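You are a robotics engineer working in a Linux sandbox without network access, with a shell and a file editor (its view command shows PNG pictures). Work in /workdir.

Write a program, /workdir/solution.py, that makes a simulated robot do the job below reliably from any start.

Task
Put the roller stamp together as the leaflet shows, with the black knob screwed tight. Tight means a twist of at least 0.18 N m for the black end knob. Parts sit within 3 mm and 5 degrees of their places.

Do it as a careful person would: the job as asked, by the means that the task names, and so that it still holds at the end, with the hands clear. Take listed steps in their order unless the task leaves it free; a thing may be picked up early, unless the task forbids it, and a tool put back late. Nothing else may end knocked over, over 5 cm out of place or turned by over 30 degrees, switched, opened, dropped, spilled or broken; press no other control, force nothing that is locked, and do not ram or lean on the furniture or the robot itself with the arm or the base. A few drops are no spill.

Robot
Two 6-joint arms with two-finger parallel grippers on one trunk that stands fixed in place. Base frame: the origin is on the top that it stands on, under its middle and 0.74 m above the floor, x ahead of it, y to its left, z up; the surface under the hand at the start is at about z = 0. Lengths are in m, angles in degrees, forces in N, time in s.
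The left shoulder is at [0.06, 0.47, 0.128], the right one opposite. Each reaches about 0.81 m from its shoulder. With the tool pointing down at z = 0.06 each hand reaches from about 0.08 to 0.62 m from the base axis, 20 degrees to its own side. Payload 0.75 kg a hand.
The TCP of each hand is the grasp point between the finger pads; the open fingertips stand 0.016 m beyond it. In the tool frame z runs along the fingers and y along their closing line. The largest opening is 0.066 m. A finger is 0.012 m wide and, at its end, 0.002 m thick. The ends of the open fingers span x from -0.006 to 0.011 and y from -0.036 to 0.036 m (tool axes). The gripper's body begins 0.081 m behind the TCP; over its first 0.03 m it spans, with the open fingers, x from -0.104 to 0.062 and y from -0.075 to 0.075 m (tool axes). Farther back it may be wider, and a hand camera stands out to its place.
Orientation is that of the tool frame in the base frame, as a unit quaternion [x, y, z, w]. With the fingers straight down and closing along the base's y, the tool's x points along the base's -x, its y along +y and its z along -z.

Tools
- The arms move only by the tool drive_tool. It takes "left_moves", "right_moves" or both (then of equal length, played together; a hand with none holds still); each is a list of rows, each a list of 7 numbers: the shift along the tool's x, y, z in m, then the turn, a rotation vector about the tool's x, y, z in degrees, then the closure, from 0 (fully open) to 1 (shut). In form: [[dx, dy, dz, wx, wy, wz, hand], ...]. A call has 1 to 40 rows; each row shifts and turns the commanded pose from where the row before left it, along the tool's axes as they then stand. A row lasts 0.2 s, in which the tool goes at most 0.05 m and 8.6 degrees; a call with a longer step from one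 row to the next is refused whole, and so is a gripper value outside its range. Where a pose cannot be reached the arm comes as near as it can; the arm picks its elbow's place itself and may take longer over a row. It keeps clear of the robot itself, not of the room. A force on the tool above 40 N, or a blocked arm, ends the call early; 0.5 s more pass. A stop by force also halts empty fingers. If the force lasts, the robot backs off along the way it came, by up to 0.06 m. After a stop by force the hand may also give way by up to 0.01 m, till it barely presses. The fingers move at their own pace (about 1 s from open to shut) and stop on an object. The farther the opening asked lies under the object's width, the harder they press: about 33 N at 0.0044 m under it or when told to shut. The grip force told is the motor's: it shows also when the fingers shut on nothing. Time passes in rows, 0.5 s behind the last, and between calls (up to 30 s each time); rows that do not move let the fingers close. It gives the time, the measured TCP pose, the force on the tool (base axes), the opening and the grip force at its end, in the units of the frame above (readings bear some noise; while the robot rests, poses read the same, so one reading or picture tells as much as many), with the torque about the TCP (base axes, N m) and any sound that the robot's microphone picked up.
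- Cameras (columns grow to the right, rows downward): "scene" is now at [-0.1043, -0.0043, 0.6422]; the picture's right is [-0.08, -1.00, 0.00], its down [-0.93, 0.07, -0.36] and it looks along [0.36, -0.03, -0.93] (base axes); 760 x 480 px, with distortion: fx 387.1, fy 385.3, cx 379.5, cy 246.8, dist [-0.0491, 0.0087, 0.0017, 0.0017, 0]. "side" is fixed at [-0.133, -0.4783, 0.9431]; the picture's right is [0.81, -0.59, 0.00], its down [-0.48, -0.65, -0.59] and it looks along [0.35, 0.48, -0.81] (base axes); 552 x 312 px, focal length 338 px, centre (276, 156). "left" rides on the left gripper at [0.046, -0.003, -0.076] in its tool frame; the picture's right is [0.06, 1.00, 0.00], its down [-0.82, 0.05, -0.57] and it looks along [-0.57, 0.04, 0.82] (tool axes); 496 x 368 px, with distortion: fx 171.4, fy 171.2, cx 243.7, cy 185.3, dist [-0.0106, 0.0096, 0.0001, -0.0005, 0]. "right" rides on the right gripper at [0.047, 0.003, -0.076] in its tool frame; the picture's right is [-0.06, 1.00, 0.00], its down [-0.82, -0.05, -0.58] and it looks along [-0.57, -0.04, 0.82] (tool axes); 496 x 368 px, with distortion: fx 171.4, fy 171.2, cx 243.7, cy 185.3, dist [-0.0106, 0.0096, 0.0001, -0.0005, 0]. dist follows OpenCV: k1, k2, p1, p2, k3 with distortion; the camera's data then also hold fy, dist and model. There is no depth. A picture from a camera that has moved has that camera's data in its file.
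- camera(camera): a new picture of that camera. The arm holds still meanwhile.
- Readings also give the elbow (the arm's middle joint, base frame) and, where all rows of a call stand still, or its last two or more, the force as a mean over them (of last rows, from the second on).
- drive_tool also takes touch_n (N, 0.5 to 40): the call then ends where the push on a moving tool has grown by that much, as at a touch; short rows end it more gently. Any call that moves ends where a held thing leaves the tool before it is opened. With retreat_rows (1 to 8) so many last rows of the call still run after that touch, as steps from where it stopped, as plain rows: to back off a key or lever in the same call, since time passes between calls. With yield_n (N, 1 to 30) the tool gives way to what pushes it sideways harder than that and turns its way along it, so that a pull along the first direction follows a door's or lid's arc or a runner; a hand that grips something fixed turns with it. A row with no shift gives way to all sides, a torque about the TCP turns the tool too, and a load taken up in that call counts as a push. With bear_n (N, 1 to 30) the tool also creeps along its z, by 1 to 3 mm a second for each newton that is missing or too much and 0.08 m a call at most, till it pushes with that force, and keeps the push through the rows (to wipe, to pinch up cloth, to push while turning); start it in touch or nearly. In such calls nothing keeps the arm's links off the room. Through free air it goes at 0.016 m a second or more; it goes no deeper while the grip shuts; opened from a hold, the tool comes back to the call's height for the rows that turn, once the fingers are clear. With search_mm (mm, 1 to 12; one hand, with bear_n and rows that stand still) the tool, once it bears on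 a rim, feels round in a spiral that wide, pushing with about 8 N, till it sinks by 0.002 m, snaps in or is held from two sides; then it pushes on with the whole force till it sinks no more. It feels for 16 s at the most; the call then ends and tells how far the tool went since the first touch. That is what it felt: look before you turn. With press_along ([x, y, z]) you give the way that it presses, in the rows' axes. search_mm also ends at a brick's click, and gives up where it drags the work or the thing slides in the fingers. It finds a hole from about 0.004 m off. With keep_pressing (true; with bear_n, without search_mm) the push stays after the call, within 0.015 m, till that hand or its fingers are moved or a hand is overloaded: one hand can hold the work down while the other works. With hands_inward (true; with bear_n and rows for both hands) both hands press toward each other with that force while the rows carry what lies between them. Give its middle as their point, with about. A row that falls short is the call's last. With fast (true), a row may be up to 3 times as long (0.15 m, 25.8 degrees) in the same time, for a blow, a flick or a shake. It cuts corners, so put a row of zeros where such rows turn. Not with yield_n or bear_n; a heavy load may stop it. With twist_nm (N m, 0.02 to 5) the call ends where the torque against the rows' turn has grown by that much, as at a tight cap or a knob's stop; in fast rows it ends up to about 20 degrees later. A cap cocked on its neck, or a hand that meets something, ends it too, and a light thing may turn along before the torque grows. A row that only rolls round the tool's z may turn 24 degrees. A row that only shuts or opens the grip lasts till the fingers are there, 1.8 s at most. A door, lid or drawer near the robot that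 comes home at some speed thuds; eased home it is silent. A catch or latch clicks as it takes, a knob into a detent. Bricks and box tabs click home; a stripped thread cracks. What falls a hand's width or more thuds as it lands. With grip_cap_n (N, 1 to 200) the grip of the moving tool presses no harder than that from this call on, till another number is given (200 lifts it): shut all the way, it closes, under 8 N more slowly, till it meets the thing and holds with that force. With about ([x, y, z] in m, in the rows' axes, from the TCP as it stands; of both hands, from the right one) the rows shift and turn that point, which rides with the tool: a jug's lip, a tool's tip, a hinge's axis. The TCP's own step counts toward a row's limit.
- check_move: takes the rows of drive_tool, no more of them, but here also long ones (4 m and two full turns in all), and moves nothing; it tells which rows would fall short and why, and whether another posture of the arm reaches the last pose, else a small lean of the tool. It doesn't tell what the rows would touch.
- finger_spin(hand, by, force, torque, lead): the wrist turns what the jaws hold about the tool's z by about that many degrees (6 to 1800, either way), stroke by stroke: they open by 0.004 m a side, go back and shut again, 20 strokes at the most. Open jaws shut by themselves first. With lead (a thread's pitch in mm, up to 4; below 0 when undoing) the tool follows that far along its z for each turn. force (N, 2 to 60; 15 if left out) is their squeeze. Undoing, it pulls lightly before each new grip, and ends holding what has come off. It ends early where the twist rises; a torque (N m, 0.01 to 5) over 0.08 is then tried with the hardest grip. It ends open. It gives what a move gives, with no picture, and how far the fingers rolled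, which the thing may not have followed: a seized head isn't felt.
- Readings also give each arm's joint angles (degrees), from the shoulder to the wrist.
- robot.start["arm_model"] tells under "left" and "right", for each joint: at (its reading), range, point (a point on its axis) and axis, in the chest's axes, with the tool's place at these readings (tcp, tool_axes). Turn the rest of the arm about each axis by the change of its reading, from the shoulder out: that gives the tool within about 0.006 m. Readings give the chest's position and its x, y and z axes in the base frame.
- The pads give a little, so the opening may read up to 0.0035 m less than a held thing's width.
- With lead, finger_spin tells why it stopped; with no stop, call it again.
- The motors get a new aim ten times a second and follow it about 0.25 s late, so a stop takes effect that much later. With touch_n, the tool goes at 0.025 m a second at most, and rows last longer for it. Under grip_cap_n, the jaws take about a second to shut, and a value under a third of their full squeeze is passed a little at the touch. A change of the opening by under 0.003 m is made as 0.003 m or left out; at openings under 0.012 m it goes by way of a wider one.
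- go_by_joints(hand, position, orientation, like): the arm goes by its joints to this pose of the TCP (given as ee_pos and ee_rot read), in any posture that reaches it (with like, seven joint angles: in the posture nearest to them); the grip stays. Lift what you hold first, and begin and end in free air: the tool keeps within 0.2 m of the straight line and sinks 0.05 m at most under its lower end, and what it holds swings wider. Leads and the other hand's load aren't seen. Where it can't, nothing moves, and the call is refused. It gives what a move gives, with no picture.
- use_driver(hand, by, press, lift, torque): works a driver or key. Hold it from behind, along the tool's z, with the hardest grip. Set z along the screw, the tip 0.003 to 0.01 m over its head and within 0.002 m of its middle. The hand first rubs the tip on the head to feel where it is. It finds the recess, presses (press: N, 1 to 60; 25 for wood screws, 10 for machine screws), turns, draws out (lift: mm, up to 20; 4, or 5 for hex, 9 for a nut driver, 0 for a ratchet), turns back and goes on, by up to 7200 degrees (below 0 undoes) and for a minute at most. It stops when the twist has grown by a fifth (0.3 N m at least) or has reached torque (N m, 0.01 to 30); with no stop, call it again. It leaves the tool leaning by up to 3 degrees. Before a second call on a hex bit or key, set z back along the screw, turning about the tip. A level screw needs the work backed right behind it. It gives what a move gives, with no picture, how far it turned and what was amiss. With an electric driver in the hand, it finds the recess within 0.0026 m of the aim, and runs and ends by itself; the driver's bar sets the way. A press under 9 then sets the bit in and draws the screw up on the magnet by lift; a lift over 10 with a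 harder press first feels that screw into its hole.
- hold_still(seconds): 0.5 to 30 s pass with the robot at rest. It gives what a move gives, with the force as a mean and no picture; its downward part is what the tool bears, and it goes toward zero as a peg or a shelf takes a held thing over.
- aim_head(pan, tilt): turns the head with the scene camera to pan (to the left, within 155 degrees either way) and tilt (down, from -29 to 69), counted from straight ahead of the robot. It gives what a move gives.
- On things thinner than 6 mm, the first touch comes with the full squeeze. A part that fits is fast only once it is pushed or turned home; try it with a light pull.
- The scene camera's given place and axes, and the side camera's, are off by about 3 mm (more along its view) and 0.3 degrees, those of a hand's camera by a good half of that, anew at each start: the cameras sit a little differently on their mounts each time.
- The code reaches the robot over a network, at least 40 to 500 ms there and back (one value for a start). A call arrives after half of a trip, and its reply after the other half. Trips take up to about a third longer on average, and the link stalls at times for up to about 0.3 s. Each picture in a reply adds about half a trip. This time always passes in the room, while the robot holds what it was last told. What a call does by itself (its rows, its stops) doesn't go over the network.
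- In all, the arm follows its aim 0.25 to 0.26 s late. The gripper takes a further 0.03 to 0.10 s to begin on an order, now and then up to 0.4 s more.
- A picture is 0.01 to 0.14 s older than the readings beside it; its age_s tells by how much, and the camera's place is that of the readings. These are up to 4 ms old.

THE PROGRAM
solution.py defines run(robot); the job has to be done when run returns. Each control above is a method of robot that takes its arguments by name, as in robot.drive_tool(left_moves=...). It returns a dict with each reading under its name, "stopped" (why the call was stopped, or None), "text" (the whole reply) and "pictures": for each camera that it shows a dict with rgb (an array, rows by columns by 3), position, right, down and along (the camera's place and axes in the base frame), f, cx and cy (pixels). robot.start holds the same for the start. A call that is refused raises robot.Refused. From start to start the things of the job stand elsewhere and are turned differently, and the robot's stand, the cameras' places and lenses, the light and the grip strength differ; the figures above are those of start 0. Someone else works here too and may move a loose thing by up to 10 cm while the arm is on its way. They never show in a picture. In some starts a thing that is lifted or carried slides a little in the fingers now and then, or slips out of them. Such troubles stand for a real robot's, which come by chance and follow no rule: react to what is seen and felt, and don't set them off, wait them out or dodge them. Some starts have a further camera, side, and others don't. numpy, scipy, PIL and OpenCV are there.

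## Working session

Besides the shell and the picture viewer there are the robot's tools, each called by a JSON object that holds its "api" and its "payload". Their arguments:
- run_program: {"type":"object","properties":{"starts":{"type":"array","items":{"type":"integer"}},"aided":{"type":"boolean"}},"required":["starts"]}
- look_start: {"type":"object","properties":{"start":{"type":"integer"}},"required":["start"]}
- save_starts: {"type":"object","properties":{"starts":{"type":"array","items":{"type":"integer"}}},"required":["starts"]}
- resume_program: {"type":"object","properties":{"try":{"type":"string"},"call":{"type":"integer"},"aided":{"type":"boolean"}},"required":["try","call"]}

Start 0 reads:
time: 0.0
left_ee_pos: [0.3948, 0.4684, 0.2258]
left_ee_rot: [0.0, 1.0, 0.0, -0.011]
left_ft_force: [-1.0, 0.0, 0.0]
left_torque: [0.04, 0.0, 0.0]
left_gripper_width: 0.0661
left_gripper_force: 0.1
left_joint angles: [0.3, -3.9, 0.0, 95.0, 0.0, 90.1, 0.2]
left_elbow: [0.099, 0.4701, 0.4309]
right_ee_pos: [0.4429, -0.4001, 0.2325]
right_ee_rot: [-0.001, 1.0, -0.003, -0.01]
right_ft_force: [0.6, 0.3, 0.7]
right_torque: [0.0, 0.03, 0.0]
right_gripper_width: 0.0661
right_gripper_force: 0.0
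right_joint angles: [10.4, 6.6, 0.0, 80.9, -0.1, 93.7, 10.3]
right_elbow: [0.1519, -0.4528, 0.419]
chest position: [-0.0002, 0.0001, 0.128]
chest axes: [[1.0, 0.0, 0.0], [0.0, 1.0, 0.0], [0.0, 0.0, 1.0]]
head pan, tilt: [-4.4, 68.8]
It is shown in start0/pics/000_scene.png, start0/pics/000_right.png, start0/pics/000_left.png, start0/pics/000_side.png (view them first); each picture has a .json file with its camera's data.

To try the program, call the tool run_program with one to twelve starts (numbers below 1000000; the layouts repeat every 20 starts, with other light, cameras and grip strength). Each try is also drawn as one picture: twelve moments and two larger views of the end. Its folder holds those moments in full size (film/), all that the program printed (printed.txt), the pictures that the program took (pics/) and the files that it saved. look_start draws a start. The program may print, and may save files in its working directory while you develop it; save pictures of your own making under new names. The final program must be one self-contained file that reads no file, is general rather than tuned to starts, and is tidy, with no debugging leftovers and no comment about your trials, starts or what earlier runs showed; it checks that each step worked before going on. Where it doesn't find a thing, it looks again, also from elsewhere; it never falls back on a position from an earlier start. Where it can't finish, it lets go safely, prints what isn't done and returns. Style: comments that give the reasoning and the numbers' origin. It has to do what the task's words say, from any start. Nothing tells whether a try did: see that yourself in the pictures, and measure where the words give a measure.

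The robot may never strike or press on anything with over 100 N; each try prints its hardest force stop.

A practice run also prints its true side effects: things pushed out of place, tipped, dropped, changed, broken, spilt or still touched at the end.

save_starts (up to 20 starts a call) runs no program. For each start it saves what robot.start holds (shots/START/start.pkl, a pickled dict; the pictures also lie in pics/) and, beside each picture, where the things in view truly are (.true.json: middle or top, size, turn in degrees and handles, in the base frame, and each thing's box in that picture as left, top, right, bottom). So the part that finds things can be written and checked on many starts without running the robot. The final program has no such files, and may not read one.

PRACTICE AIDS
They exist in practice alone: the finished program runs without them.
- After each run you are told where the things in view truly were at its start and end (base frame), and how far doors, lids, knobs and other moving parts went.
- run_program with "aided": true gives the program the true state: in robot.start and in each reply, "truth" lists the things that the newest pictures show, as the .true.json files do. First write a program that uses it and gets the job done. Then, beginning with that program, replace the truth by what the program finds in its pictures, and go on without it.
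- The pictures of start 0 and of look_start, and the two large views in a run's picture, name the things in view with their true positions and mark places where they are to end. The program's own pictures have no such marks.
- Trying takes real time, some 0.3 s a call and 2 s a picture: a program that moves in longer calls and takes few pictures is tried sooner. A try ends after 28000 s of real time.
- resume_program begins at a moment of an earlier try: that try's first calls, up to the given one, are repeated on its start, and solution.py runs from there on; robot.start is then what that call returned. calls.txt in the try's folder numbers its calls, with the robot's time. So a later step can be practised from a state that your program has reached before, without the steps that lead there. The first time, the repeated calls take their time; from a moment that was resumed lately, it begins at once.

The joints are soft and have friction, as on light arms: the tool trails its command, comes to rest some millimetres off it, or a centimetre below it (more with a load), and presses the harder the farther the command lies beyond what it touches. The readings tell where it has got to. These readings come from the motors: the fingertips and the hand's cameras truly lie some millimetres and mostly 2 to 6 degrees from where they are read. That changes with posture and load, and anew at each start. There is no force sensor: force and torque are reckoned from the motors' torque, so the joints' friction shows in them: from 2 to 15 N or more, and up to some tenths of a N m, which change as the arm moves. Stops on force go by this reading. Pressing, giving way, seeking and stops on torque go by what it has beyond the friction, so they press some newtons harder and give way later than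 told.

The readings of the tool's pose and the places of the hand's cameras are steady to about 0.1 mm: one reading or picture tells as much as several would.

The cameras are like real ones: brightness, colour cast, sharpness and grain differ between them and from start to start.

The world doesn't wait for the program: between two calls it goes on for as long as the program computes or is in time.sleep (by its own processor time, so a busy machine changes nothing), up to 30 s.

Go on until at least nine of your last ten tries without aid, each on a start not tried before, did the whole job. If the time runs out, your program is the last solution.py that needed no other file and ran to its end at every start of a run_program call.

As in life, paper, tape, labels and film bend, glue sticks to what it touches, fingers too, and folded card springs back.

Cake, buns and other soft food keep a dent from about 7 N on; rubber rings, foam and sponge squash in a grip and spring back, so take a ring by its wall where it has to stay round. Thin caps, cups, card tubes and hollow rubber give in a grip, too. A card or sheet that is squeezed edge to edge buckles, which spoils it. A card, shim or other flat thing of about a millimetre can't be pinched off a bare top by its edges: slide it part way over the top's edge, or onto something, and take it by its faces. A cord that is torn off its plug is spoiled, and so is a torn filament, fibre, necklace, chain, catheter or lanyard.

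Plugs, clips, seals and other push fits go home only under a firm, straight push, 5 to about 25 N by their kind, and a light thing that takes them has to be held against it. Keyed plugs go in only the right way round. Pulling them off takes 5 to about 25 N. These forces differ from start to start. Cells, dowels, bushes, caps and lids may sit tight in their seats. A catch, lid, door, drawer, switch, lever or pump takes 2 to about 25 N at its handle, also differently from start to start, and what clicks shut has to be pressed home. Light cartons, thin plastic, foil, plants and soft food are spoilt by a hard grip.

```bash
cd /workdir; ls -laR . | head -50; cat start0/pics/*.json; nproc; free -g; python3 -c "import cv2, scipy, numpy; print(cv2.__version__, scipy.__version__, numpy.__version__)"
```

```text
.:
total 16
drwxr-xr-x  4 agent agent 4096 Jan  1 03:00 .
drwxr-xr-x 22 root  root  4096 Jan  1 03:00 ..
drwxr-xr-x  2 agent agent 4096 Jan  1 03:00 pics
drwxr-xr-x  3 agent agent 4096 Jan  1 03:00 start0

./pics:
total 8
drwxr-xr-x 2 agent agent 4096 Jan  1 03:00 .
drwxr-xr-x 4 agent agent 4096 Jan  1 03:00 ..

./start0:
total 12
drwxr-xr-x 3 agent agent 4096 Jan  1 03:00 .
drwxr-xr-x 4 agent agent 4096 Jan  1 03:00 ..
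drwxr-xr-x 2 agent agent 4096 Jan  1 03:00 pics

./start0/pics:
total 1300
drwxr-xr-x 2 agent agent   4096 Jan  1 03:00 .
drwxr-xr-x 3 agent agent   4096 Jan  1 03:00 ..
-rw-r--r-- 1 agent agent    276 Jan  1  1970 000_left.json
-rw-r--r-- 1 agent agent 197449 Jan  1  1970 000_left.png
-rw-r--r-- 1 agent agent    279 Jan  1  1970 000_right.json
-rw-r--r-- 1 agent agent 244200 Jan  1  1970 000_right.png
-rw-r--r-- 1 agent agent    278 Jan  1  1970 000_scene.json
-rw-r--r-- 1 agent agent 554514 Jan  1  1970 000_scene.png
-rw-r--r-- 1 agent agent    198 Jan  1  1970 000_side.json
-rw-r--r-- 1 agent agent 299570 Jan  1  1970 000_side.png
{"position": [0.3497, 0.4651, 0.3027], "right": [-0.0607, 0.9982, 0.0003], "down": [0.8281, 0.0502, 0.5584], "along": [0.5574, 0.034, -0.8296], "f": 171.4, "cx": 243.7, "cy": 185.3, "fy": 171.2, "dist": [-0.0106, 0.0096, 0.0001, -0.0005, 0], "model": "radial", "age_s": 0.027}{"position": [0.3978, -0.3966, 0.3097], "right": [0.0575, 0.9983, -0.0088], "down": [0.8267, -0.0427, 0.561], "along": [0.5598, -0.0395, -0.8277], "f": 171.4, "cx": 243.7, "cy": 185.3, "fy": 171.2, "dist": [-0.0106, 0.0096, 0.0001, -0.0005, 0], "model": "radial", "age_s": 0.035}{"position": [-0.1043, -0.0043, 0.6422], "right": [-0.0763, -0.9971, 0.0], "down": [-0.9293, 0.0711, -0.3624], "along": [0.3613, -0.0276, -0.932], "f": 387.1, "cx": 379.5, "cy": 246.8, "fy": 385.3, "dist": [-0.0491, 0.0087, 0.0017, 0.0017, 0], "model": "radial", "age_s": 0.044}{"position": [-0.133, -0.4783, 0.9431], "right": [0.8052, -0.593, 0.0], "down": [-0.4785, -0.6497, -0.5907], "along": [0.3503, 0.4756, -0.8069], "f": 338.2, "cx": 276.0, "cy": 156.0, "age_s": 0.081}2
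               total        used        free      shared  buff/cache   available
Mem:               3           0           3           0           0           3
Swap:              0           0           0
4.12.0 1.16.1 2.3.5
```

View /workdir/start0/pics/000_scene.png

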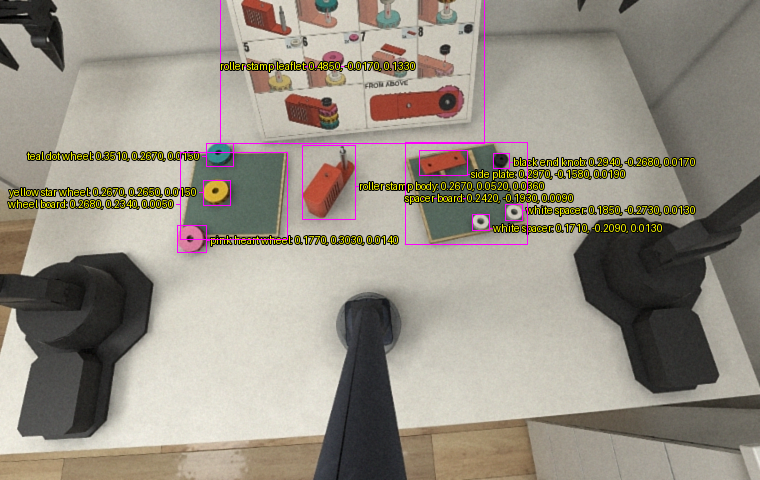

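View /workdir/start0/pics/000_right.png

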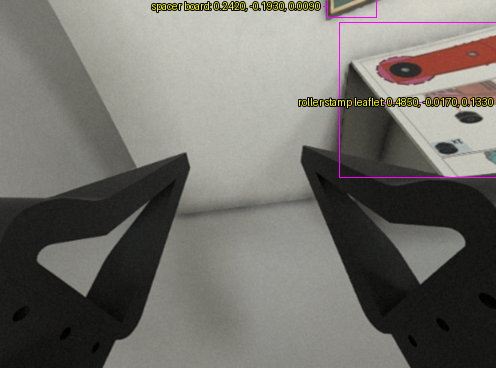

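View /workdir/start0/pics/000_left.png

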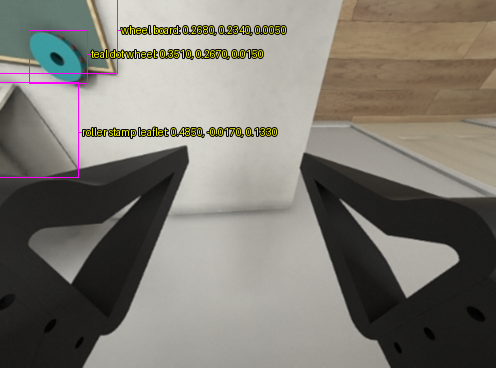

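View /workdir/start0/pics/000_side.png

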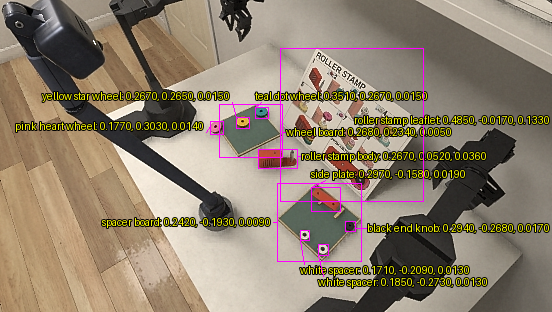

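{"api": "save_starts", "payload": {"starts": [0,1,2,3,4,5,6,7,8,9,10,11,12,13,14,15,16,17,18,19]}}

```text
shots/0: start.pkl, pics/000_scene.true.json, pics/000_right.true.json, pics/000_left.true.json, pics/000_side.true.json
shots/1: start.pkl, pics/000_scene.true.json, pics/000_right.true.json, pics/000_left.true.json, pics/000_side.true.json
shots/2: start.pkl, pics/000_scene.true.json, pics/000_right.true.json, pics/000_left.true.json, pics/000_side.true.json
shots/3: start.pkl, pics/000_scene.true.json, pics/000_right.true.json, pics/000_left.true.json, pics/000_side.true.json
shots/4: start.pkl, pics/000_scene.true.json, pics/000_right.true.json, pics/000_left.true.json, pics/000_side.true.json
shots/5: start.pkl, pics/000_scene.true.json, pics/000_right.true.json, pics/000_left.true.json, pics/000_side.true.json
shots/6: start.pkl, pics/000_scene.true.json, pics/000_right.true.json, pics/000_left.true.json, pics/000_side.true.json
shots/7: start.pkl, pics/000_scene.true.json, pics/000_right.true.json, pics/000_left.true.json, pics/000_side.true.json
shots/8: start.pkl, pics/000_scene.true.json, pics/000_right.true.json, pics/000_left.true.json, pics/000_side.true.json
shots/9: start.pkl, pics/000_scene.true.json, pics/000_right.true.json, pics/000_left.true.json, pics/000_side.true.json
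shots/10: start.pkl, pics/000_scene.true.json, pics/000_right.true.json, pics/000_left.true.json, pics/000_side.true.json
shots/11: start.pkl, pics/000_scene.true.json, pics/000_right.true.json, pics/000_left.true.json, pics/000_side.true.json
shots/12: start.pkl, pics/000_scene.true.json, pics/000_right.true.json, pics/000_left.true.json, pics/000_side.true.json
shots/13: start.pkl, pics/000_scene.true.json, pics/000_right.true.json, pics/000_left.true.json, pics/000_side.true.json
shots/14: start.pkl, pics/000_scene.true.json, pics/000_right.true.json, pics/000_left.true.json, pics/000_side.true.json
shots/15: start.pkl, pics/000_scene.true.json, pics/000_right.true.json, pics/000_left.true.json, pics/000_side.true.json
shots/16: start.pkl, pics/000_scene.true.json, pics/000_right.true.json, pics/000_left.true.json, pics/000_side.true.json
shots/17: start.pkl, pics/000_scene.true.json, pics/000_right.true.json, pics/000_left.true.json, pics/000_side.true.json
shots/18: start.pkl, pics/000_scene.true.json, pics/000_right.true.json, pics/000_left.true.json, pics/000_side.true.json
shots/19: start.pkl, pics/000_scene.true.json, pics/000_right.true.json, pics/000_left.true.json, pics/000_side.true.json
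```

```bash
cd /workdir; ls shots/0 shots/0/pics; cat shots/0/pics/000_scene.true.json; python3 -c "
import pickle
s=pickle.load(open('shots/0/start.pkl','rb'))
for k,v in s.items():
    if k!='pictures': print(k, v)
for k,v in s['pictures'].items():
    print(k,{a:(b if a!='rgb' else b.shape) for a,b in v.items()})
"
```

```text
shots/0:
pics
start.pkl

shots/0/pics:
000_left.json
000_left.png
000_left.true.json
000_right.json
000_right.png
000_right.true.json
000_scene.json
000_scene.png
000_scene.true.json
000_side.json
000_side.png
000_side.true.json
{"time_s": 0.0, "things": [{"name": "roller stamp body", "centre": [0.267, 0.052, 0.036], "size": [0.13, 0.038, 0.072], "yaw": -32.0, "tilt": 0, "foot_top_z": [0.0, 0.072], "box": [302, 145, 355, 219]}, {"name": "teal dot wheel", "centre": [0.351, 0.267, 0.015], "size": [0.046, 0.043, 0.012], "yaw": -30.0, "tilt": 0, "foot_top_z": [0.009, 0.021], "box": [206, 143, 233, 166]}, {"name": "white spacer", "centre": [0.171, -0.209, 0.013], "size": [0.028, 0.027, 0.008], "yaw": -77.0, "tilt": 0, "foot_top_z": [0.009, 0.017], "box": [472, 214, 489, 230]}, {"name": "yellow star wheel", "centre": [0.267, 0.265, 0.015], "size": [0.046, 0.043, 0.012], "yaw": 95.0, "tilt": 0, "foot_top_z": [0.009, 0.021], "box": [203, 180, 230, 205]}, {"name": "white spacer", "centre": [0.185, -0.273, 0.013], "size": [0.028, 0.027, 0.008], "yaw": -63.0, "tilt": 0, "foot_top_z": [0.009, 0.017], "box": [505, 204, 522, 220]}, {"name": "pink heart wheel", "centre": [0.177, 0.303, 0.014], "size": [0.046, 0.043, 0.012], "yaw": -147.0, "tilt": 20, "foot_top_z": [-0.003, 0.03], "box": [177, 225, 206, 252]}, {"name": "side plate", "centre": [0.297, -0.158, 0.019], "size": [0.088, 0.032, 0.005], "yaw": 108.0, "tilt": 10, "foot_top_z": [0.009, 0.03], "box": [419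, 150, 467, 175]}, {"name": "black end knob", "centre": [0.294, -0.268, 0.017], "size": [0.026, 0.025, 0.016], "yaw": -13.0, "tilt": 0, "foot_top_z": [0.009, 0.025], "box": [493, 153, 509, 168]}, {"name": "wheel board", "centre": [0.268, 0.234, 0.005], "size": [0.18, 0.18, 0.009], "yaw": -94.0, "tilt": 0, "foot_top_z": [0.0, 0.009], "box": [180, 152, 287, 239]}, {"name": "spacer board", "centre": [0.242, -0.193, 0.009], "size": [0.18, 0.18, 0.017], "yaw": -82.0, "tilt": 0, "foot_top_z": [0.0, 0.017], "box": [405, 142, 527, 244]}, {"name": "roller stamp leaflet", "centre": [0.485, -0.017, 0.133], "size": [0.42, 0.193, 0.265], "yaw": -88.0, "tilt": 0, "foot_top_z": [0.0, 0.265], "box": [220, -12, 484, 143]}]}stopped None
text time: 0.0
left_ee_pos: [0.3948, 0.4684, 0.2258]
left_ee_rot: [0.0, 1.0, 0.0, -0.011]
left_ft_force: [-1.0, 0.0, 0.0]
left_torque: [0.04, 0.0, 0.0]
left_gripper_width: 0.0661
left_gripper_force: 0.1
left_joint angles: [0.3, -3.9, 0.0, 95.0, 0.0, 90.1, 0.2]
left_elbow: [0.099, 0.4701, 0.4309]
right_ee_pos: [0.4429, -0.4001, 0.2325]
right_ee_rot: [-0.001, 1.0, -0.003, -0.01]
right_ft_force: [0.6, 0.3, 0.7]
right_torque: [0.0, 0.03, 0.0]
right_gripper_width: 0.0661
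right_gripper_force: 0.0
right_joint angles: [10.4, 6.6, 0.0, 80.9, -0.1, 93.7, 10.3]
right_elbow: [0.1519, -0.4528, 0.419]
chest position: [-0.0002, 0.0001, 0.128]
chest axes: [[1.0, 0.0, 0.0], [0.0, 1.0, 0.0], [0.0, 0.0, 1.0]]
head pan, tilt: [-4.4, 68.8]
time 0.0
left_ee_pos [0.3948, 0.4684, 0.2258]
left_ee_rot [0.0, 1.0, 0.0, -0.011]
left_ft_force [-1.0, 0.0, 0.0]
left_torque [0.04, 0.0, 0.0]
left_gripper_width 0.0661
left_gripper_force 0.1
left_joint angles [0.3, -3.9, 0.0, 95.0, 0.0, 90.1, 0.2]
left_elbow [0.099, 0.4701, 0.4309]
right_ee_pos [0.4429, -0.4001, 0.2325]
right_ee_rot [-0.001, 1.0, -0.003, -0.01]
right_ft_force [0.6, 0.3, 0.7]
right_torque [0.0, 0.03, 0.0]
right_gripper_width 0.0661
right_gripper_force 0.0
right_joint angles [10.4, 6.6, 0.0, 80.9, -0.1, 93.7, 10.3]
right_elbow [0.1519, -0.4528, 0.419]
chest position [-0.0002, 0.0001, 0.128]
chest axes [[1.0, 0.0, 0.0], [0.0, 1.0, 0.0], [0.0, 0.0, 1.0]]
head pan, tilt [-4.4, 68.8]
arm_model {'left': {'at': [0.29, -3.89, 0.0, 95.03, -0.04, 90.12, 0.25], 'range': [[-175.0, 175.0], [-104.0, 70.0], [0.0, 0.0], [2.0, 178.0], [-175.0, 175.0], [-105.0, 126.0], [-175.0, 175.0]], 'point': [[0.06, 0.47, -0.048], [0.06, 0.47, 0.0], [0.06, 0.47, 0.0], [0.099, 0.4698, 0.3034], [0.299, 0.4688, 0.2994], [0.399, 0.4683, 0.2974], [0.3967, 0.4683, 0.1927]], 'axis': [[0.0, 0.0, -1.0], [0.0051, 1.0, 0.0], [0.0, 0.0, 0.0], [0.0051, 1.0, 0.0], [-0.9998, 0.0051, 0.0199], [0.0052, 1.0, 0.0007], [0.0219, -0.0008, 0.9998]], 'slides': [False, False, False, False, False, False, False], 'tcp': [0.3947, 0.4684, 0.0977], 'tool_axes': [[-0.9998, 0.0, 0.0211], [0.0, 1.0, 0.0008], [-0.0211, 0.0008, -0.9998]]}, 'right': {'at': [10.44, 6.56, 0.0, 80.94, -0.14, 93.65, 10.3], 'range': [[-175.0, 175.0], [-104.0, 70.0], [0.0, 0.0], [2.0, 178.0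], [-175.0, 175.0], [-105.0, 126.0], [-175.0, 175.0]], 'point': [[0.06, -0.47, -0.048], [0.06, -0.47, 0.0], [0.06, -0.47, 0.0], [0.1519, -0.4531, 0.2913], [0.3484, -0.4169, 0.3], [0.4467, -0.3988, 0.3044], [0.4446, -0.3994, 0.1996]], 'axis': [[0.0, 0.0, 1.0], [-0.1812, 0.9835, 0.0], [0.0, 0.0, 0.0], [-0.1812, 0.9835, 0.0], [0.9825, 0.181, 0.0436], [-0.1811, 0.9835, -0.0025], [-0.0193, -0.0061, -0.9998]], 'slides': [False, False, False, False, False, False, False], 'tcp': [0.4429, -0.4, 0.1047], 'tool_axes': [[-0.9998, -0.0015, 0.0185], [-0.0016, 1.0, -0.0061], [-0.0185, -0.0061, -0.9998]]}}
scene {'position': array([-0.1043, -0.0043,  0.6422]), 'right': array([-0.0763, -0.9971,  0.    ]), 'down': array([-0.9293,  0.0711, -0.3624]), 'along': array([ 0.3613, -0.0276, -0.932 ]), 'f': 387.1, 'cx': 379.5, 'cy': 246.8, 'fy': 385.3, 'dist': array([-0.0491,  0.0087,  0.0017,  0.0017,  0.    ]), 'model': 'radial', 'age_s': 0.044, 'rgb': (480, 760, 3)}
right {'position': array([ 0.3978, -0.3966,  0.3097]), 'right': array([ 0.0575,  0.9983, -0.0088]), 'down': array([ 0.8267, -0.0427,  0.561 ]), 'along': array([ 0.5598, -0.0395, -0.8277]), 'f': 171.4, 'cx': 243.7, 'cy': 185.3, 'fy': 171.2, 'dist': array([-0.0106,  0.0096,  0.0001, -0.0005,  0.    ]), 'model': 'radial', 'age_s': 0.035, 'rgb': (368, 496, 3)}
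left {'position': array([0.3497, 0.4651, 0.3027]), 'right': array([-6.070e-02,  9.982e-01,  3.000e-04]), 'down': array([0.8281, 0.0502, 0.5584]), 'along': array([ 0.5574,  0.034 , -0.8296]), 'f': 171.4, 'cx': 243.7, 'cy': 185.3, 'fy': 171.2, 'dist': array([-0.0106,  0.0096,  0.0001, -0.0005,  0.    ]), 'model': 'radial', 'age_s': 0.027, 'rgb': (368, 496, 3)}
side {'position': array([-0.133 , -0.4783,  0.9431]), 'right': array([ 0.8052, -0.593 ,  0.    ]), 'down': array([-0.4785, -0.6497, -0.5907]), 'along': array([ 0.3503,  0.4756, -0.8069]), 'f': 338.2, 'cx': 276.0, 'cy': 156.0, 'age_s': 0.081, 'rgb': (312, 552, 3)}
```

```bash
cd /workdir; mkdir -p tmp; python3 -c "
import pickle, json, cv2, numpy as np
ims=[]
for i in range(20):
    s=pickle.load(open(f'shots/{i}/start.pkl','rb'))
    p=s['pictures']['scene']
    print(i, list(s['pictures']), p['position'], s['head pan, tilt'], p['f'], p['rgb'].shape, s['left_ee_pos'], s['right_ee_pos'], s['chest position'], s['pictures']['left']['f'], s['pictures']['left']['rgb'].shape)
    ims.append(cv2.resize(p['rgb'][:,:,::-1],(760,480)))
for k in range(0,20,4):
    cv2.imwrite(f'tmp/sheet{k//4}.png', np.vstack([np.hstack(ims[k:k+2]),np.hstack(ims[k+2:k+4])]))
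for i in range(20):
    t=json.load(open(f'shots/{i}/pics/000_scene.true.json'))
    print(i)
    for th in t['things']: print('   ',th['name'],th['centre'],th['size'],th['yaw'],th['tilt'],th['foot_top_z'])
"
```

```text
0 ['scene', 'right', 'left', 'side'] [-0.1043 -0.0043  0.6422] [-4.4, 68.8] 387.1 (480, 760, 3) [0.3948, 0.4684, 0.2258] [0.4429, -0.4001, 0.2325] [-0.0002, 0.0001, 0.128] 171.4 (368, 496, 3)
1 ['scene', 'right', 'left', 'side'] [-0.1046  0.0075  0.6421] [7.8, 68.8] 393.4 (480, 760, 3) [0.3951, 0.4688, 0.2253] [0.4173, -0.368, 0.2327] [0.0, 0.0001, 0.1281] 171.4 (368, 496, 3)
2 ['scene', 'right', 'left', 'side'] [-0.103  -0.0047  0.6432] [-4.7, 67.7] 352.5 (480, 760, 3) [0.3939, 0.4721, 0.2018] [0.2756, -0.4004, 0.3205] [-0.0001, 0.0, 0.1279] 171.4 (368, 496, 3)
3 ['scene', 'right', 'left', 'side'] [-0.091  -0.0084  0.6546] [-6.9, 57.5] 383.2 (480, 760, 3) [0.3944, 0.4686, 0.2021] [0.2728, -0.3184, 0.364] [-0.0, 0.0001, 0.1278] 171.4 (368, 496, 3)
4 ['scene', 'right', 'left', 'side'] [-0.0839 -0.0028  0.6629] [-2.1, 50.9] 386.3 (480, 760, 3) [0.2888, 0.0037, 0.2335] [0.3363, -0.3659, 0.2779] [0.0, 0.0001, 0.128] 171.4 (368, 496, 3)
5 ['scene', 'right', 'left', 'side'] [-0.0969 -0.012   0.6491] [-10.8, 62.2] 425.0 (480, 760, 3) [0.3938, 0.4689, 0.202] [0.3209, -0.4929, 0.3336] [0.0, -0.0001, 0.1279] 171.4 (368, 496, 3)
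6 ['scene', 'right', 'left', 'side'] [-0.1    -0.001   0.6454] [-0.9, 65.5] 381.4 (480, 760, 3) [0.3963, 0.4688, 0.2855] [0.3169, -0.4223, 0.2927] [0.0003, 0.0001, 0.1278] 171.4 (368, 496, 3)
7 ['scene', 'right', 'left', 'side'] [-0.1055  0.0121  0.6421] [12.5, 68.8] 383.5 (480, 760, 3) [0.3944, 0.469, 0.202] [0.2621, -0.3269, 0.3534] [0.0001, 0.0, 0.128] 171.4 (368, 496, 3)
8 ['scene', 'right', 'left', 'side'] [-0.1054 -0.012   0.6422] [-12.4, 68.8] 327.0 (480, 760, 3) [0.3936, 0.4689, 0.2019] [0.3385, -0.3657, 0.3285] [0.0001, -0.0001, 0.128] 171.4 (368, 496, 3)
9 ['scene', 'right', 'left', 'side'] [-0.1016  0.0045  0.6443] [4.5, 66.7] 395.2 (480, 760, 3) [0.3944, 0.4689, 0.2255] [0.3987, -0.3564, 0.2327] [-0.0, 0.0, 0.1279] 171.4 (368, 496, 3)
10 ['scene', 'right', 'left', 'side'] [-0.0931 -0.018   0.6543] [-15.0, 57.7] 378.4 (480, 760, 3) [0.3946, 0.4687, 0.2017] [0.3002, -0.3913, 0.3587] [0.0, -0.0, 0.1281] 171.4 (368, 496, 3)
11 ['scene', 'right', 'left', 'side'] [-0.0949 -0.0128  0.6513] [-11.2, 60.2] 403.3 (480, 760, 3) [0.2873, 0.0122, 0.2304] [0.2557, -0.3318, 0.3626] [0.0001, -0.0, 0.128] 171.4 (368, 496, 3)
12 ['scene', 'right', 'left', 'side'] [-0.1043 -0.0051  0.6422] [-5.2, 68.8] 338.1 (480, 760, 3) [0.3956, 0.4688, 0.2561] [0.2479, -0.3841, 0.2634] [-0.0001, -0.0001, 0.128] 171.4 (368, 496, 3)
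13 ['scene', 'right', 'left', 'side'] [-0.0897 -0.0102  0.6563] [-8.2, 56.0] 358.4 (480, 760, 3) [0.3953, 0.472, 0.2501] [0.323, -0.4251, 0.2568] [-0.0001, 0.0001, 0.1281] 171.4 (368, 496, 3)
14 ['scene', 'right', 'left', 'side'] [-0.1068 -0.0172  0.6422] [-17.9, 68.8] 360.3 (480, 760, 3) [0.396, 0.4711, 0.2756] [0.3071, -0.4704, 0.283] [-0.0002, 0.0001, 0.1282] 171.4 (368, 496, 3)
15 ['scene', 'right', 'left', 'side'] [-0.0885  0.0055  0.6571] [4.4, 55.4] 392.1 (480, 760, 3) [0.2871, 0.0172, 0.2299] [0.3096, -0.2805, 0.2919] [-0.0, -0.0001, 0.128] 171.4 (368, 496, 3)
16 ['scene', 'right', 'left', 'side'] [-0.1044  0.0057  0.6422] [5.9, 68.8] 368.9 (480, 760, 3) [0.3955, 0.4715, 0.2551] [0.4267, -0.4231, 0.2617] [-0.0001, -0.0, 0.128] 171.4 (368, 496, 3)
17 ['scene', 'right', 'left', 'side'] [-0.0965 -0.0073  0.6488] [-6.5, 62.4] 425.9 (480, 760, 3) [0.396, 0.4689, 0.2941] [0.3772, -0.4365, 0.3007] [0.0002, 0.0001, 0.1279] 171.4 (368, 496, 3)
18 ['scene', 'right', 'left', 'side'] [-0.0992  0.0051  0.6462] [4.7, 64.8] 406.1 (480, 760, 3) [0.3962, 0.4683, 0.2816] [0.324, -0.4697, 0.2881] [-0.0, -0.0001, 0.1281] 171.4 (368, 496, 3)
19 ['scene', 'right', 'left', 'side'] [-0.1053  0.0115  0.6422] [11.9, 68.8] 357.3 (480, 760, 3) [0.3958, 0.4684, 0.2638] [0.3166, -0.3565, 0.2708] [0.0001, -0.0001, 0.128] 171.4 (368, 496, 3)
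0
    roller stamp body [0.267, 0.052, 0.036] [0.13, 0.038, 0.072] -32.0 0 [0.0, 0.072]
    teal dot wheel [0.351, 0.267, 0.015] [0.046, 0.043, 0.012] -30.0 0 [0.009, 0.021]
    white spacer [0.171, -0.209, 0.013] [0.028, 0.027, 0.008] -77.0 0 [0.009, 0.017]
    yellow star wheel [0.267, 0.265, 0.015] [0.046, 0.043, 0.012] 95.0 0 [0.009, 0.021]
    white spacer [0.185, -0.273, 0.013] [0.028, 0.027, 0.008] -63.0 0 [0.009, 0.017]
    pink heart wheel [0.177, 0.303, 0.014] [0.046, 0.043, 0.012] -147.0 20 [-0.003, 0.03]
    side plate [0.297, -0.158, 0.019] [0.088, 0.032, 0.005] 108.0 10 [0.009, 0.03]
    black end knob [0.294, -0.268, 0.017] [0.026, 0.025, 0.016] -13.0 0 [0.009, 0.025]
    wheel board [0.268, 0.234, 0.005] [0.18, 0.18, 0.009] -94.0 0 [0.0, 0.009]
    spacer board [0.242, -0.193, 0.009] [0.18, 0.18, 0.017] -82.0 0 [0.0, 0.017]
    roller stamp leaflet [0.485, -0.017, 0.133] [0.42, 0.193, 0.265] -88.0 0 [0.0, 0.265]
1
    roller stamp body [0.187, 0.054, 0.036] [0.13, 0.038, 0.072] -142.0 0 [0.0, 0.072]
    teal dot wheel [0.203, 0.326, 0.014] [0.046, 0.043, 0.012] -66.0 20 [-0.003, 0.03]
    white spacer [0.274, -0.16, 0.01] [0.028, 0.027, 0.008] 66.0 28 [-0.002, 0.022]
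    yellow star wheel [0.337, 0.296, 0.015] [0.046, 0.043, 0.012] 105.0 0 [0.009, 0.021]
    white spacer [0.297, -0.254, 0.013] [0.028, 0.027, 0.008] -113.0 0 [0.009, 0.017]
    pink heart wheel [0.217, 0.189, 0.015] [0.046, 0.043, 0.012] -140.0 0 [0.009, 0.021]
    side plate [0.201, -0.217, 0.012] [0.088, 0.032, 0.005] 59.0 0 [0.009, 0.014]
    black end knob [0.181, -0.332, 0.017] [0.026, 0.025, 0.016] -66.0 0 [0.009, 0.025]
    spacer board [0.254, -0.256, 0.009] [0.18, 0.18, 0.017] -94.0 0 [0.0, 0.017]
    roller stamp leaflet [0.519, -0.103, 0.133] [0.42, 0.193, 0.265] -90.0 0 [0.0, 0.265]
    wheel board [0.262, 0.225, 0.005] [0.18, 0.18, 0.009] -95.0 0 [0.0, 0.009]
2
    roller stamp body [0.186, 0.035, 0.036] [0.13, 0.038, 0.072] 102.0 0 [0.0, 0.072]
    teal dot wheel [0.219, 0.206, 0.014] [0.046, 0.043, 0.012] 115.0 21 [-0.002, 0.029]
    white spacer [0.242, -0.281, 0.013] [0.028, 0.027, 0.008] 21.0 0 [0.009, 0.017]
    yellow star wheel [0.293, 0.232, 0.015] [0.046, 0.043, 0.012] -171.0 0 [0.009, 0.021]
    white spacer [0.118, -0.271, 0.013] [0.028, 0.027, 0.008] 134.0 0 [0.009, 0.017]
    pink heart wheel [0.185, 0.336, 0.015] [0.046, 0.043, 0.012] -17.0 0 [0.009, 0.021]
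    side plate [0.193, -0.141, 0.012] [0.088, 0.032, 0.005] -144.0 0 [0.009, 0.014]
    black end knob [0.154, -0.226, 0.017] [0.026, 0.025, 0.016] 83.0 0 [0.009, 0.025]
    wheel board [0.216, 0.302, 0.005] [0.18, 0.18, 0.009] -78.0 0 [0.0, 0.009]
    spacer board [0.205, -0.193, 0.009] [0.18, 0.18, 0.017] -97.0 0 [0.0, 0.017]
    roller stamp leaflet [0.462, 0.043, 0.133] [0.42, 0.193, 0.265] -91.0 0 [0.0, 0.265]
3
    roller stamp body [0.163, -0.046, 0.036] [0.13, 0.038, 0.072] -125.0 0 [0.0, 0.072]
    teal dot wheel [0.24, 0.143, 0.015] [0.046, 0.043, 0.012] -173.0 0 [0.009, 0.021]
    white spacer [0.21, -0.21, 0.013] [0.028, 0.027, 0.008] -147.0 0 [0.009, 0.017]
    yellow star wheel [0.165, 0.263, 0.015] [0.046, 0.043, 0.012] 140.0 0 [0.009, 0.021]
    white spacer [0.268, -0.371, 0.013] [0.028, 0.027, 0.008] -12.0 0 [0.009, 0.017]
    pink heart wheel [0.139, 0.178, 0.015] [0.046, 0.043, 0.012] 113.0 0 [0.009, 0.021]
    side plate [0.116, -0.27, 0.01] [0.088, 0.032, 0.005] -51.0 12 [0.0, 0.02]
    black end knob [0.214, -0.309, 0.017] [0.026, 0.025, 0.016] 75.0 0 [0.009, 0.025]
    spacer board [0.214, -0.286, 0.009] [0.18, 0.18, 0.017] -86.0 0 [0.0, 0.017]
    wheel board [0.224, 0.194, 0.005] [0.18, 0.18, 0.009] -88.0 0 [0.0, 0.009]
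4
    roller stamp body [0.246, -0.053, 0.036] [0.13, 0.038, 0.072] -19.0 0 [0.0, 0.072]
    teal dot wheel [0.208, 0.317, 0.015] [0.046, 0.043, 0.012] 73.0 0 [0.009, 0.021]
    white spacer [0.34, -0.178, 0.013] [0.028, 0.027, 0.008] 150.0 0 [0.009, 0.017]
    yellow star wheel [0.362, 0.213, 0.012] [0.046, 0.043, 0.012] 166.0 17 [-0.001, 0.026]
    white spacer [0.343, -0.23, 0.013] [0.028, 0.027, 0.008] -175.0 0 [0.009, 0.017]
    pink heart wheel [0.209, 0.135, 0.012] [0.046, 0.043, 0.012] 27.0 17 [-0.002, 0.027]
    side plate [0.199, -0.191, 0.012] [0.088, 0.032, 0.005] 108.0 0 [0.009, 0.014]
    black end knob [0.355, -0.301, 0.012] [0.026, 0.025, 0.016] 71.0 90 [-0.005, 0.03]
    roller stamp leaflet [0.498, -0.044, 0.133] [0.42, 0.193, 0.265] -90.0 0 [0.0, 0.265]
    spacer board [0.268, -0.22, 0.009] [0.18, 0.18, 0.017] -107.0 0 [0.0, 0.017]
    wheel board [0.263, 0.231, 0.005] [0.18, 0.18, 0.009] -95.0 0 [0.0, 0.009]
5
    roller stamp body [0.163, 0.024, 0.036] [0.13, 0.038, 0.072] 29.0 0 [0.0, 0.072]
    teal dot wheel [0.253, 0.254, 0.013] [0.046, 0.043, 0.012] 26.0 20 [-0.002, 0.028]
    white spacer [0.169, -0.327, 0.013] [0.028, 0.027, 0.008] 85.0 0 [0.009, 0.017]
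    yellow star wheel [0.181, 0.174, 0.013] [0.046, 0.043, 0.012] -174.0 21 [0.0, 0.027]
    white spacer [0.08, -0.299, 0.011] [0.028, 0.027, 0.008] -168.0 31 [-0.001, 0.022]
    pink heart wheel [0.228, 0.321, 0.015] [0.046, 0.043, 0.012] 170.0 0 [0.009, 0.021]
    side plate [0.164, -0.152, 0.012] [0.088, 0.032, 0.005] 94.0 0 [0.009, 0.014]
    black end knob [0.248, -0.169, 0.012] [0.026, 0.025, 0.016] -71.0 90 [-0.005, 0.03]
    wheel board [0.154, 0.266, 0.005] [0.18, 0.18, 0.009] -82.0 0 [0.0, 0.009]
    spacer board [0.16, -0.241, 0.009] [0.18, 0.18, 0.017] -71.0 0 [0.0, 0.017]
6
    roller stamp body [0.281, -0.018, 0.036] [0.13, 0.038, 0.072] -40.0 0 [0.0, 0.072]
    teal dot wheel [0.184, 0.145, 0.014] [0.046, 0.043, 0.012] -7.0 23 [0.0, 0.028]
    white spacer [0.324, -0.322, 0.009] [0.028, 0.027, 0.008] -117.0 23 [-0.002, 0.02]
    yellow star wheel [0.193, 0.305, 0.015] [0.046, 0.043, 0.012] 109.0 0 [0.009, 0.021]
    white spacer [0.26, -0.264, 0.013] [0.028, 0.027, 0.008] 85.0 0 [0.009, 0.017]
    pink heart wheel [0.323, 0.246, 0.015] [0.046, 0.043, 0.012] -10.0 0 [0.009, 0.021]
    side plate [0.338, -0.171, 0.008] [0.088, 0.032, 0.005] -83.0 19 [0.0, 0.015]
    black end knob [0.196, -0.363, 0.008] [0.026, 0.025, 0.016] -140.0 180 [0.0, 0.016]
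    spacer board [0.243, -0.231, 0.009] [0.18, 0.18, 0.017] -83.0 0 [0.0, 0.017]
    wheel board [0.241, 0.233, 0.005] [0.18, 0.18, 0.009] -96.0 0 [0.0, 0.009]
7
    roller stamp body [0.215, 0.048, 0.036] [0.13, 0.038, 0.072] -26.0 0 [0.0, 0.072]
    teal dot wheel [0.335, 0.2, 0.015] [0.046, 0.043, 0.012] -87.0 0 [0.009, 0.021]
    white spacer [0.219, -0.334, 0.013] [0.028, 0.027, 0.008] 38.0 0 [0.009, 0.017]
    yellow star wheel [0.189, 0.164, 0.015] [0.046, 0.043, 0.012] 87.0 0 [0.009, 0.021]
    white spacer [0.281, -0.194, 0.013] [0.028, 0.027, 0.008] 136.0 0 [0.009, 0.017]
    pink heart wheel [0.167, 0.316, 0.015] [0.046, 0.043, 0.012] -176.0 0 [0.009, 0.021]
    side plate [0.341, -0.246, 0.019] [0.088, 0.032, 0.005] -92.0 10 [0.009, 0.029]
    black end knob [0.269, -0.29, 0.017] [0.026, 0.025, 0.016] 158.0 0 [0.009, 0.025]
    wheel board [0.257, 0.256, 0.005] [0.18, 0.18, 0.009] -82.0 0 [0.0, 0.009]
    spacer board [0.274, -0.262, 0.009] [0.18, 0.18, 0.017] -98.0 0 [0.0, 0.017]
8
    roller stamp body [0.227, -0.037, 0.036] [0.13, 0.038, 0.072] 105.0 0 [0.0, 0.072]
    teal dot wheel [0.193, 0.314, 0.015] [0.046, 0.043, 0.012] -74.0 0 [0.009, 0.021]
    white spacer [0.258, -0.302, 0.013] [0.028, 0.027, 0.008] 147.0 0 [0.009, 0.017]
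    yellow star wheel [0.337, 0.161, 0.015] [0.046, 0.043, 0.012] -100.0 0 [0.009, 0.021]
    white spacer [0.168, -0.298, 0.01] [0.028, 0.027, 0.008] 165.0 27 [-0.001, 0.021]
    pink heart wheel [0.258, 0.17, 0.015] [0.046, 0.043, 0.012] 171.0 0 [0.009, 0.021]
    side plate [0.249, -0.237, 0.012] [0.088, 0.032, 0.005] -165.0 0 [0.009, 0.014]
    black end knob [0.302, -0.154, 0.017] [0.026, 0.025, 0.016] -49.0 0 [0.009, 0.025]
    wheel board [0.264, 0.228, 0.005] [0.18, 0.18, 0.009] -94.0 0 [0.0, 0.009]
    spacer board [0.266, -0.235, 0.009] [0.18, 0.18, 0.017] -91.0 0 [0.0, 0.017]
9
    roller stamp body [0.211, -0.006, 0.036] [0.13, 0.038, 0.072] 4.0 0 [0.0, 0.072]
    teal dot wheel [0.2, 0.205, 0.015] [0.046, 0.043, 0.012] -15.0 0 [0.009, 0.021]
    white spacer [0.307, -0.282, 0.013] [0.028, 0.027, 0.008] -45.0 0 [0.009, 0.017]
    yellow star wheel [0.152, 0.315, 0.015] [0.046, 0.043, 0.012] 168.0 0 [0.009, 0.021]
    white spacer [0.304, -0.123, 0.013] [0.028, 0.027, 0.008] -138.0 0 [0.009, 0.017]
    pink heart wheel [0.127, 0.214, 0.015] [0.046, 0.043, 0.012] -170.0 0 [0.009, 0.021]
    side plate [0.237, -0.106, 0.01] [0.088, 0.032, 0.005] -89.0 10 [0.0, 0.02]
    black end knob [0.211, -0.222, 0.017] [0.026, 0.025, 0.016] -117.0 0 [0.009, 0.025]
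    spacer board [0.241, -0.206, 0.009] [0.18, 0.18, 0.017] -88.0 0 [0.0, 0.017]
    wheel board [0.207, 0.262, 0.005] [0.18, 0.18, 0.009] -87.0 0 [0.0, 0.009]
    roller stamp leaflet [0.467, 0.126, 0.133] [0.42, 0.193, 0.265] -92.0 0 [0.0, 0.265]
10
    roller stamp body [0.175, -0.02, 0.036] [0.13, 0.038, 0.072] -40.0 0 [0.0, 0.072]
    teal dot wheel [0.124, 0.285, 0.015] [0.046, 0.043, 0.012] 22.0 0 [0.009, 0.021]
    white spacer [0.228, -0.285, 0.013] [0.028, 0.027, 0.008] -26.0 0 [0.009, 0.017]
    yellow star wheel [0.272, 0.223, 0.015] [0.046, 0.043, 0.012] -100.0 0 [0.009, 0.021]
    white spacer [0.155, -0.329, 0.013] [0.028, 0.027, 0.008] 112.0 0 [0.009, 0.017]
    pink heart wheel [0.266, 0.145, 0.013] [0.046, 0.043, 0.012] 53.0 20 [-0.003, 0.03]
    side plate [0.265, -0.172, 0.02] [0.088, 0.032, 0.005] 58.0 0 [0.017, 0.022]
    black end knob [0.13, -0.213, 0.017] [0.026, 0.025, 0.016] 33.0 0 [0.009, 0.025]
    wheel board [0.216, 0.232, 0.005] [0.18, 0.18, 0.009] -77.0 0 [0.0, 0.009]
    spacer board [0.213, -0.224, 0.009] [0.18, 0.18, 0.017] -71.0 0 [0.0, 0.017]
11
    roller stamp body [0.262, 0.017, 0.036] [0.13, 0.038, 0.072] -8.0 0 [0.0, 0.072]
    teal dot wheel [0.357, 0.204, 0.012] [0.046, 0.043, 0.012] 170.0 16 [-0.003, 0.026]
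    white spacer [0.35, -0.217, 0.011] [0.028, 0.027, 0.008] 44.0 35 [-0.003, 0.025]
    yellow star wheel [0.307, 0.306, 0.015] [0.046, 0.043, 0.012] 160.0 0 [0.009, 0.021]
    white spacer [0.209, -0.269, 0.013] [0.028, 0.027, 0.008] -79.0 0 [0.009, 0.017]
    pink heart wheel [0.253, 0.221, 0.015] [0.046, 0.043, 0.012] 97.0 0 [0.009, 0.021]
    side plate [0.281, -0.203, 0.017] [0.088, 0.032, 0.005] 79.0 20 [0.009, 0.025]
    black end knob [0.284, -0.333, 0.017] [0.026, 0.025, 0.016] 148.0 0 [0.009, 0.025]
    roller stamp leaflet [0.507, -0.041, 0.133] [0.42, 0.193, 0.265] -91.0 0 [0.0, 0.265]
    spacer board [0.262, -0.254, 0.009] [0.18, 0.18, 0.017] -79.0 0 [0.0, 0.017]
    wheel board [0.247, 0.283, 0.005] [0.18, 0.18, 0.009] -77.0 0 [0.0, 0.009]
12
    roller stamp body [0.137, -0.062, 0.036] [0.13, 0.038, 0.072] -148.0 0 [0.0, 0.072]
    teal dot wheel [0.177, 0.174, 0.015] [0.046, 0.043, 0.012] 130.0 0 [0.009, 0.021]
    white spacer [0.173, -0.288, 0.013] [0.028, 0.027, 0.008] 61.0 0 [0.009, 0.017]
    yellow star wheel [0.26, 0.334, 0.015] [0.046, 0.043, 0.012] -97.0 0 [0.009, 0.021]
    white spacer [0.203, -0.194, 0.013] [0.028, 0.027, 0.008] -78.0 0 [0.009, 0.017]
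    pink heart wheel [0.127, 0.3, 0.015] [0.046, 0.043, 0.012] 129.0 0 [0.009, 0.021]
    side plate [0.246, -0.177, 0.012] [0.088, 0.032, 0.005] -116.0 0 [0.009, 0.014]
    black end knob [0.154, -0.208, 0.017] [0.026, 0.025, 0.016] -54.0 0 [0.009, 0.025]
    spacer board [0.238, -0.225, 0.009] [0.18, 0.18, 0.017] -88.0 0 [0.0, 0.017]
    wheel board [0.219, 0.268, 0.005] [0.18, 0.18, 0.009] -79.0 0 [0.0, 0.009]
13
    roller stamp body [0.204, -0.043, 0.036] [0.13, 0.038, 0.072] 87.0 0 [0.0, 0.072]
    teal dot wheel [0.299, 0.145, 0.015] [0.046, 0.043, 0.012] 28.0 0 [0.009, 0.021]
    white spacer [0.173, -0.286, 0.013] [0.028, 0.027, 0.008] 33.0 0 [0.009, 0.017]
    yellow star wheel [0.347, 0.262, 0.013] [0.046, 0.043, 0.012] 2.0 19 [-0.001, 0.027]
    white spacer [0.301, -0.362, 0.013] [0.028, 0.027, 0.008] 128.0 0 [0.009, 0.017]
    pink heart wheel [0.194, 0.147, 0.015] [0.046, 0.043, 0.012] 66.0 0 [0.009, 0.021]
    side plate [0.29, -0.24, 0.019] [0.088, 0.032, 0.005] -25.0 12 [0.009, 0.03]
    black end knob [0.247, -0.337, 0.017] [0.026, 0.025, 0.016] 96.0 0 [0.009, 0.025]
    spacer board [0.251, -0.281, 0.009] [0.18, 0.18, 0.017] -84.0 0 [0.0, 0.017]
    roller stamp leaflet [0.471, -0.158, 0.133] [0.42, 0.193, 0.265] -91.0 0 [0.0, 0.265]
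    wheel board [0.237, 0.197, 0.005] [0.18, 0.18, 0.009] -100.0 0 [0.0, 0.009]
14
    roller stamp body [0.173, 0.008, 0.036] [0.13, 0.038, 0.072] -71.0 0 [0.0, 0.072]
    teal dot wheel [0.168, 0.155, 0.015] [0.046, 0.043, 0.012] 126.0 0 [0.009, 0.021]
    white spacer [0.097, -0.307, 0.013] [0.028, 0.027, 0.008] 97.0 0 [0.009, 0.017]
    yellow star wheel [0.112, 0.268, 0.015] [0.046, 0.043, 0.012] 64.0 0 [0.009, 0.021]
    white spacer [0.178, -0.152, 0.011] [0.028, 0.027, 0.008] -141.0 34 [-0.003, 0.025]
    pink heart wheel [0.07, 0.188, 0.015] [0.046, 0.043, 0.012] -3.0 0 [0.009, 0.021]
    side plate [0.268, -0.261, 0.01] [0.088, 0.032, 0.005] 170.0 9 [0.0, 0.02]
    black end knob [0.18, -0.254, 0.017] [0.026, 0.025, 0.016] -177.0 0 [0.009, 0.025]
    spacer board [0.169, -0.246, 0.009] [0.18, 0.18, 0.017] -92.0 0 [0.0, 0.017]
    bearing board [0.4, 0.41, 0.689] [0.25, 0.24, 0.017] -90.0 0 [0.68, 0.697]
15
    roller stamp body [0.236, 0.054, 0.036] [0.13, 0.038, 0.072] 51.0 0 [0.0, 0.072]
    teal dot wheel [0.282, 0.215, 0.015] [0.046, 0.043, 0.012] 77.0 0 [0.009, 0.021]
    white spacer [0.132, -0.156, 0.013] [0.028, 0.027, 0.008] -121.0 0 [0.009, 0.017]
    yellow star wheel [0.183, 0.381, 0.015] [0.046, 0.043, 0.012] -79.0 0 [0.009, 0.021]
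    white spacer [0.196, -0.203, 0.013] [0.028, 0.027, 0.008] -140.0 0 [0.009, 0.017]
    pink heart wheel [0.136, 0.284, 0.015] [0.046, 0.043, 0.012] -21.0 0 [0.009, 0.021]
    side plate [0.313, -0.174, 0.016] [0.088, 0.032, 0.005] -12.0 8 [0.007, 0.024]
    black end knob [0.203, -0.11, 0.017] [0.026, 0.025, 0.016] 64.0 0 [0.009, 0.025]
    roller stamp leaflet [0.472, -0.087, 0.133] [0.42, 0.193, 0.265] -90.0 0 [0.0, 0.265]
    spacer board [0.231, -0.15, 0.009] [0.18, 0.18, 0.017] -60.0 0 [0.0, 0.017]
    wheel board [0.222, 0.308, 0.005] [0.18, 0.18, 0.009] -96.0 0 [0.0, 0.009]
16
    roller stamp body [0.27, 0.058, 0.036] [0.13, 0.038, 0.072] 51.0 0 [0.0, 0.072]
    teal dot wheel [0.183, 0.258, 0.015] [0.046, 0.043, 0.012] -18.0 0 [0.009, 0.021]
    white spacer [0.235, -0.181, 0.013] [0.028, 0.027, 0.008] -163.0 0 [0.009, 0.017]
    yellow star wheel [0.271, 0.327, 0.015] [0.046, 0.043, 0.012] 145.0 0 [0.009, 0.021]
    white spacer [0.164, -0.263, 0.012] [0.028, 0.027, 0.008] -27.0 40 [-0.001, 0.024]
    pink heart wheel [0.196, 0.342, 0.015] [0.046, 0.043, 0.012] 82.0 0 [0.009, 0.021]
    side plate [0.337, -0.194, 0.014] [0.088, 0.032, 0.005] -144.0 24 [0.0, 0.028]
    black end knob [0.272, -0.093, 0.012] [0.026, 0.025, 0.016] -25.0 90 [0.0, 0.025]
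    wheel board [0.268, 0.317, 0.005] [0.18, 0.18, 0.009] -94.0 0 [0.0, 0.009]
    spacer board [0.238, -0.192, 0.009] [0.18, 0.18, 0.017] -112.0 0 [0.0, 0.017]
17
    roller stamp body [0.177, -0.089, 0.036] [0.13, 0.038, 0.072] -141.0 0 [0.0, 0.072]
    teal dot wheel [0.235, 0.106, 0.015] [0.046, 0.043, 0.012] -105.0 0 [0.009, 0.021]
    white spacer [0.212, -0.235, 0.013] [0.028, 0.027, 0.008] -91.0 0 [0.009, 0.017]
    yellow star wheel [0.129, 0.089, 0.012] [0.046, 0.043, 0.012] -101.0 16 [-0.001, 0.025]
    white spacer [0.222, -0.296, 0.013] [0.028, 0.027, 0.008] -12.0 0 [0.009, 0.017]
    pink heart wheel [0.13, 0.203, 0.015] [0.046, 0.043, 0.012] -141.0 0 [0.009, 0.021]
    side plate [0.22, -0.224, 0.02] [0.088, 0.032, 0.005] -68.0 0 [0.017, 0.022]
    black end knob [0.285, -0.346, 0.017] [0.026, 0.025, 0.016] -111.0 0 [0.009, 0.025]
    spacer board [0.223, -0.285, 0.009] [0.18, 0.18, 0.017] -91.0 0 [0.0, 0.017]
    wheel board [0.205, 0.19, 0.005] [0.18, 0.18, 0.009] -90.0 0 [0.0, 0.009]
18
    roller stamp body [0.246, -0.038, 0.036] [0.13, 0.038, 0.072] -99.0 0 [0.0, 0.072]
    teal dot wheel [0.239, 0.334, 0.015] [0.046, 0.043, 0.012] 41.0 0 [0.009, 0.021]
    white spacer [0.212, -0.248, 0.013] [0.028, 0.027, 0.008] -176.0 0 [0.009, 0.017]
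    yellow star wheel [0.372, 0.316, 0.012] [0.046, 0.043, 0.012] 45.0 16 [-0.003, 0.026]
    white spacer [0.364, -0.326, 0.004] [0.028, 0.027, 0.008] 7.0 0 [0.0, 0.008]
    pink heart wheel [0.33, 0.213, 0.015] [0.046, 0.043, 0.012] -130.0 0 [0.009, 0.021]
    side plate [0.284, -0.194, 0.01] [0.088, 0.032, 0.005] 49.0 10 [0.0, 0.02]
    black end knob [0.201, -0.299, 0.017] [0.026, 0.025, 0.016] -102.0 0 [0.009, 0.025]
    spacer board [0.237, -0.286, 0.009] [0.18, 0.18, 0.017] -100.0 0 [0.0, 0.017]
    wheel board [0.261, 0.26, 0.005] [0.18, 0.18, 0.009] -99.0 0 [0.0, 0.009]
19
    roller stamp body [0.17, 0.05, 0.036] [0.13, 0.038, 0.072] 167.0 0 [0.0, 0.072]
    teal dot wheel [0.243, 0.225, 0.015] [0.046, 0.043, 0.012] 85.0 0 [0.009, 0.021]
    white spacer [0.314, -0.258, 0.01] [0.028, 0.027, 0.008] 168.0 27 [-0.002, 0.021]
    yellow star wheel [0.232, 0.333, 0.015] [0.046, 0.043, 0.012] 43.0 0 [0.009, 0.021]
    white spacer [0.135, -0.192, 0.013] [0.028, 0.027, 0.008] -60.0 0 [0.009, 0.017]
    pink heart wheel [0.147, 0.299, 0.015] [0.046, 0.043, 0.012] 121.0 0 [0.009, 0.021]
    side plate [0.257, -0.106, 0.015] [0.088, 0.032, 0.005] -63.0 8 [0.006, 0.024]
    black end knob [0.121, -0.283, 0.011] [0.026, 0.025, 0.016] -149.0 46 [-0.006, 0.028]
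    spacer board [0.204, -0.183, 0.009] [0.18, 0.18, 0.017] -79.0 0 [0.0, 0.017]
    wheel board [0.205, 0.248, 0.005] [0.18, 0.18, 0.009] -87.0 0 [0.0, 0.009]
```

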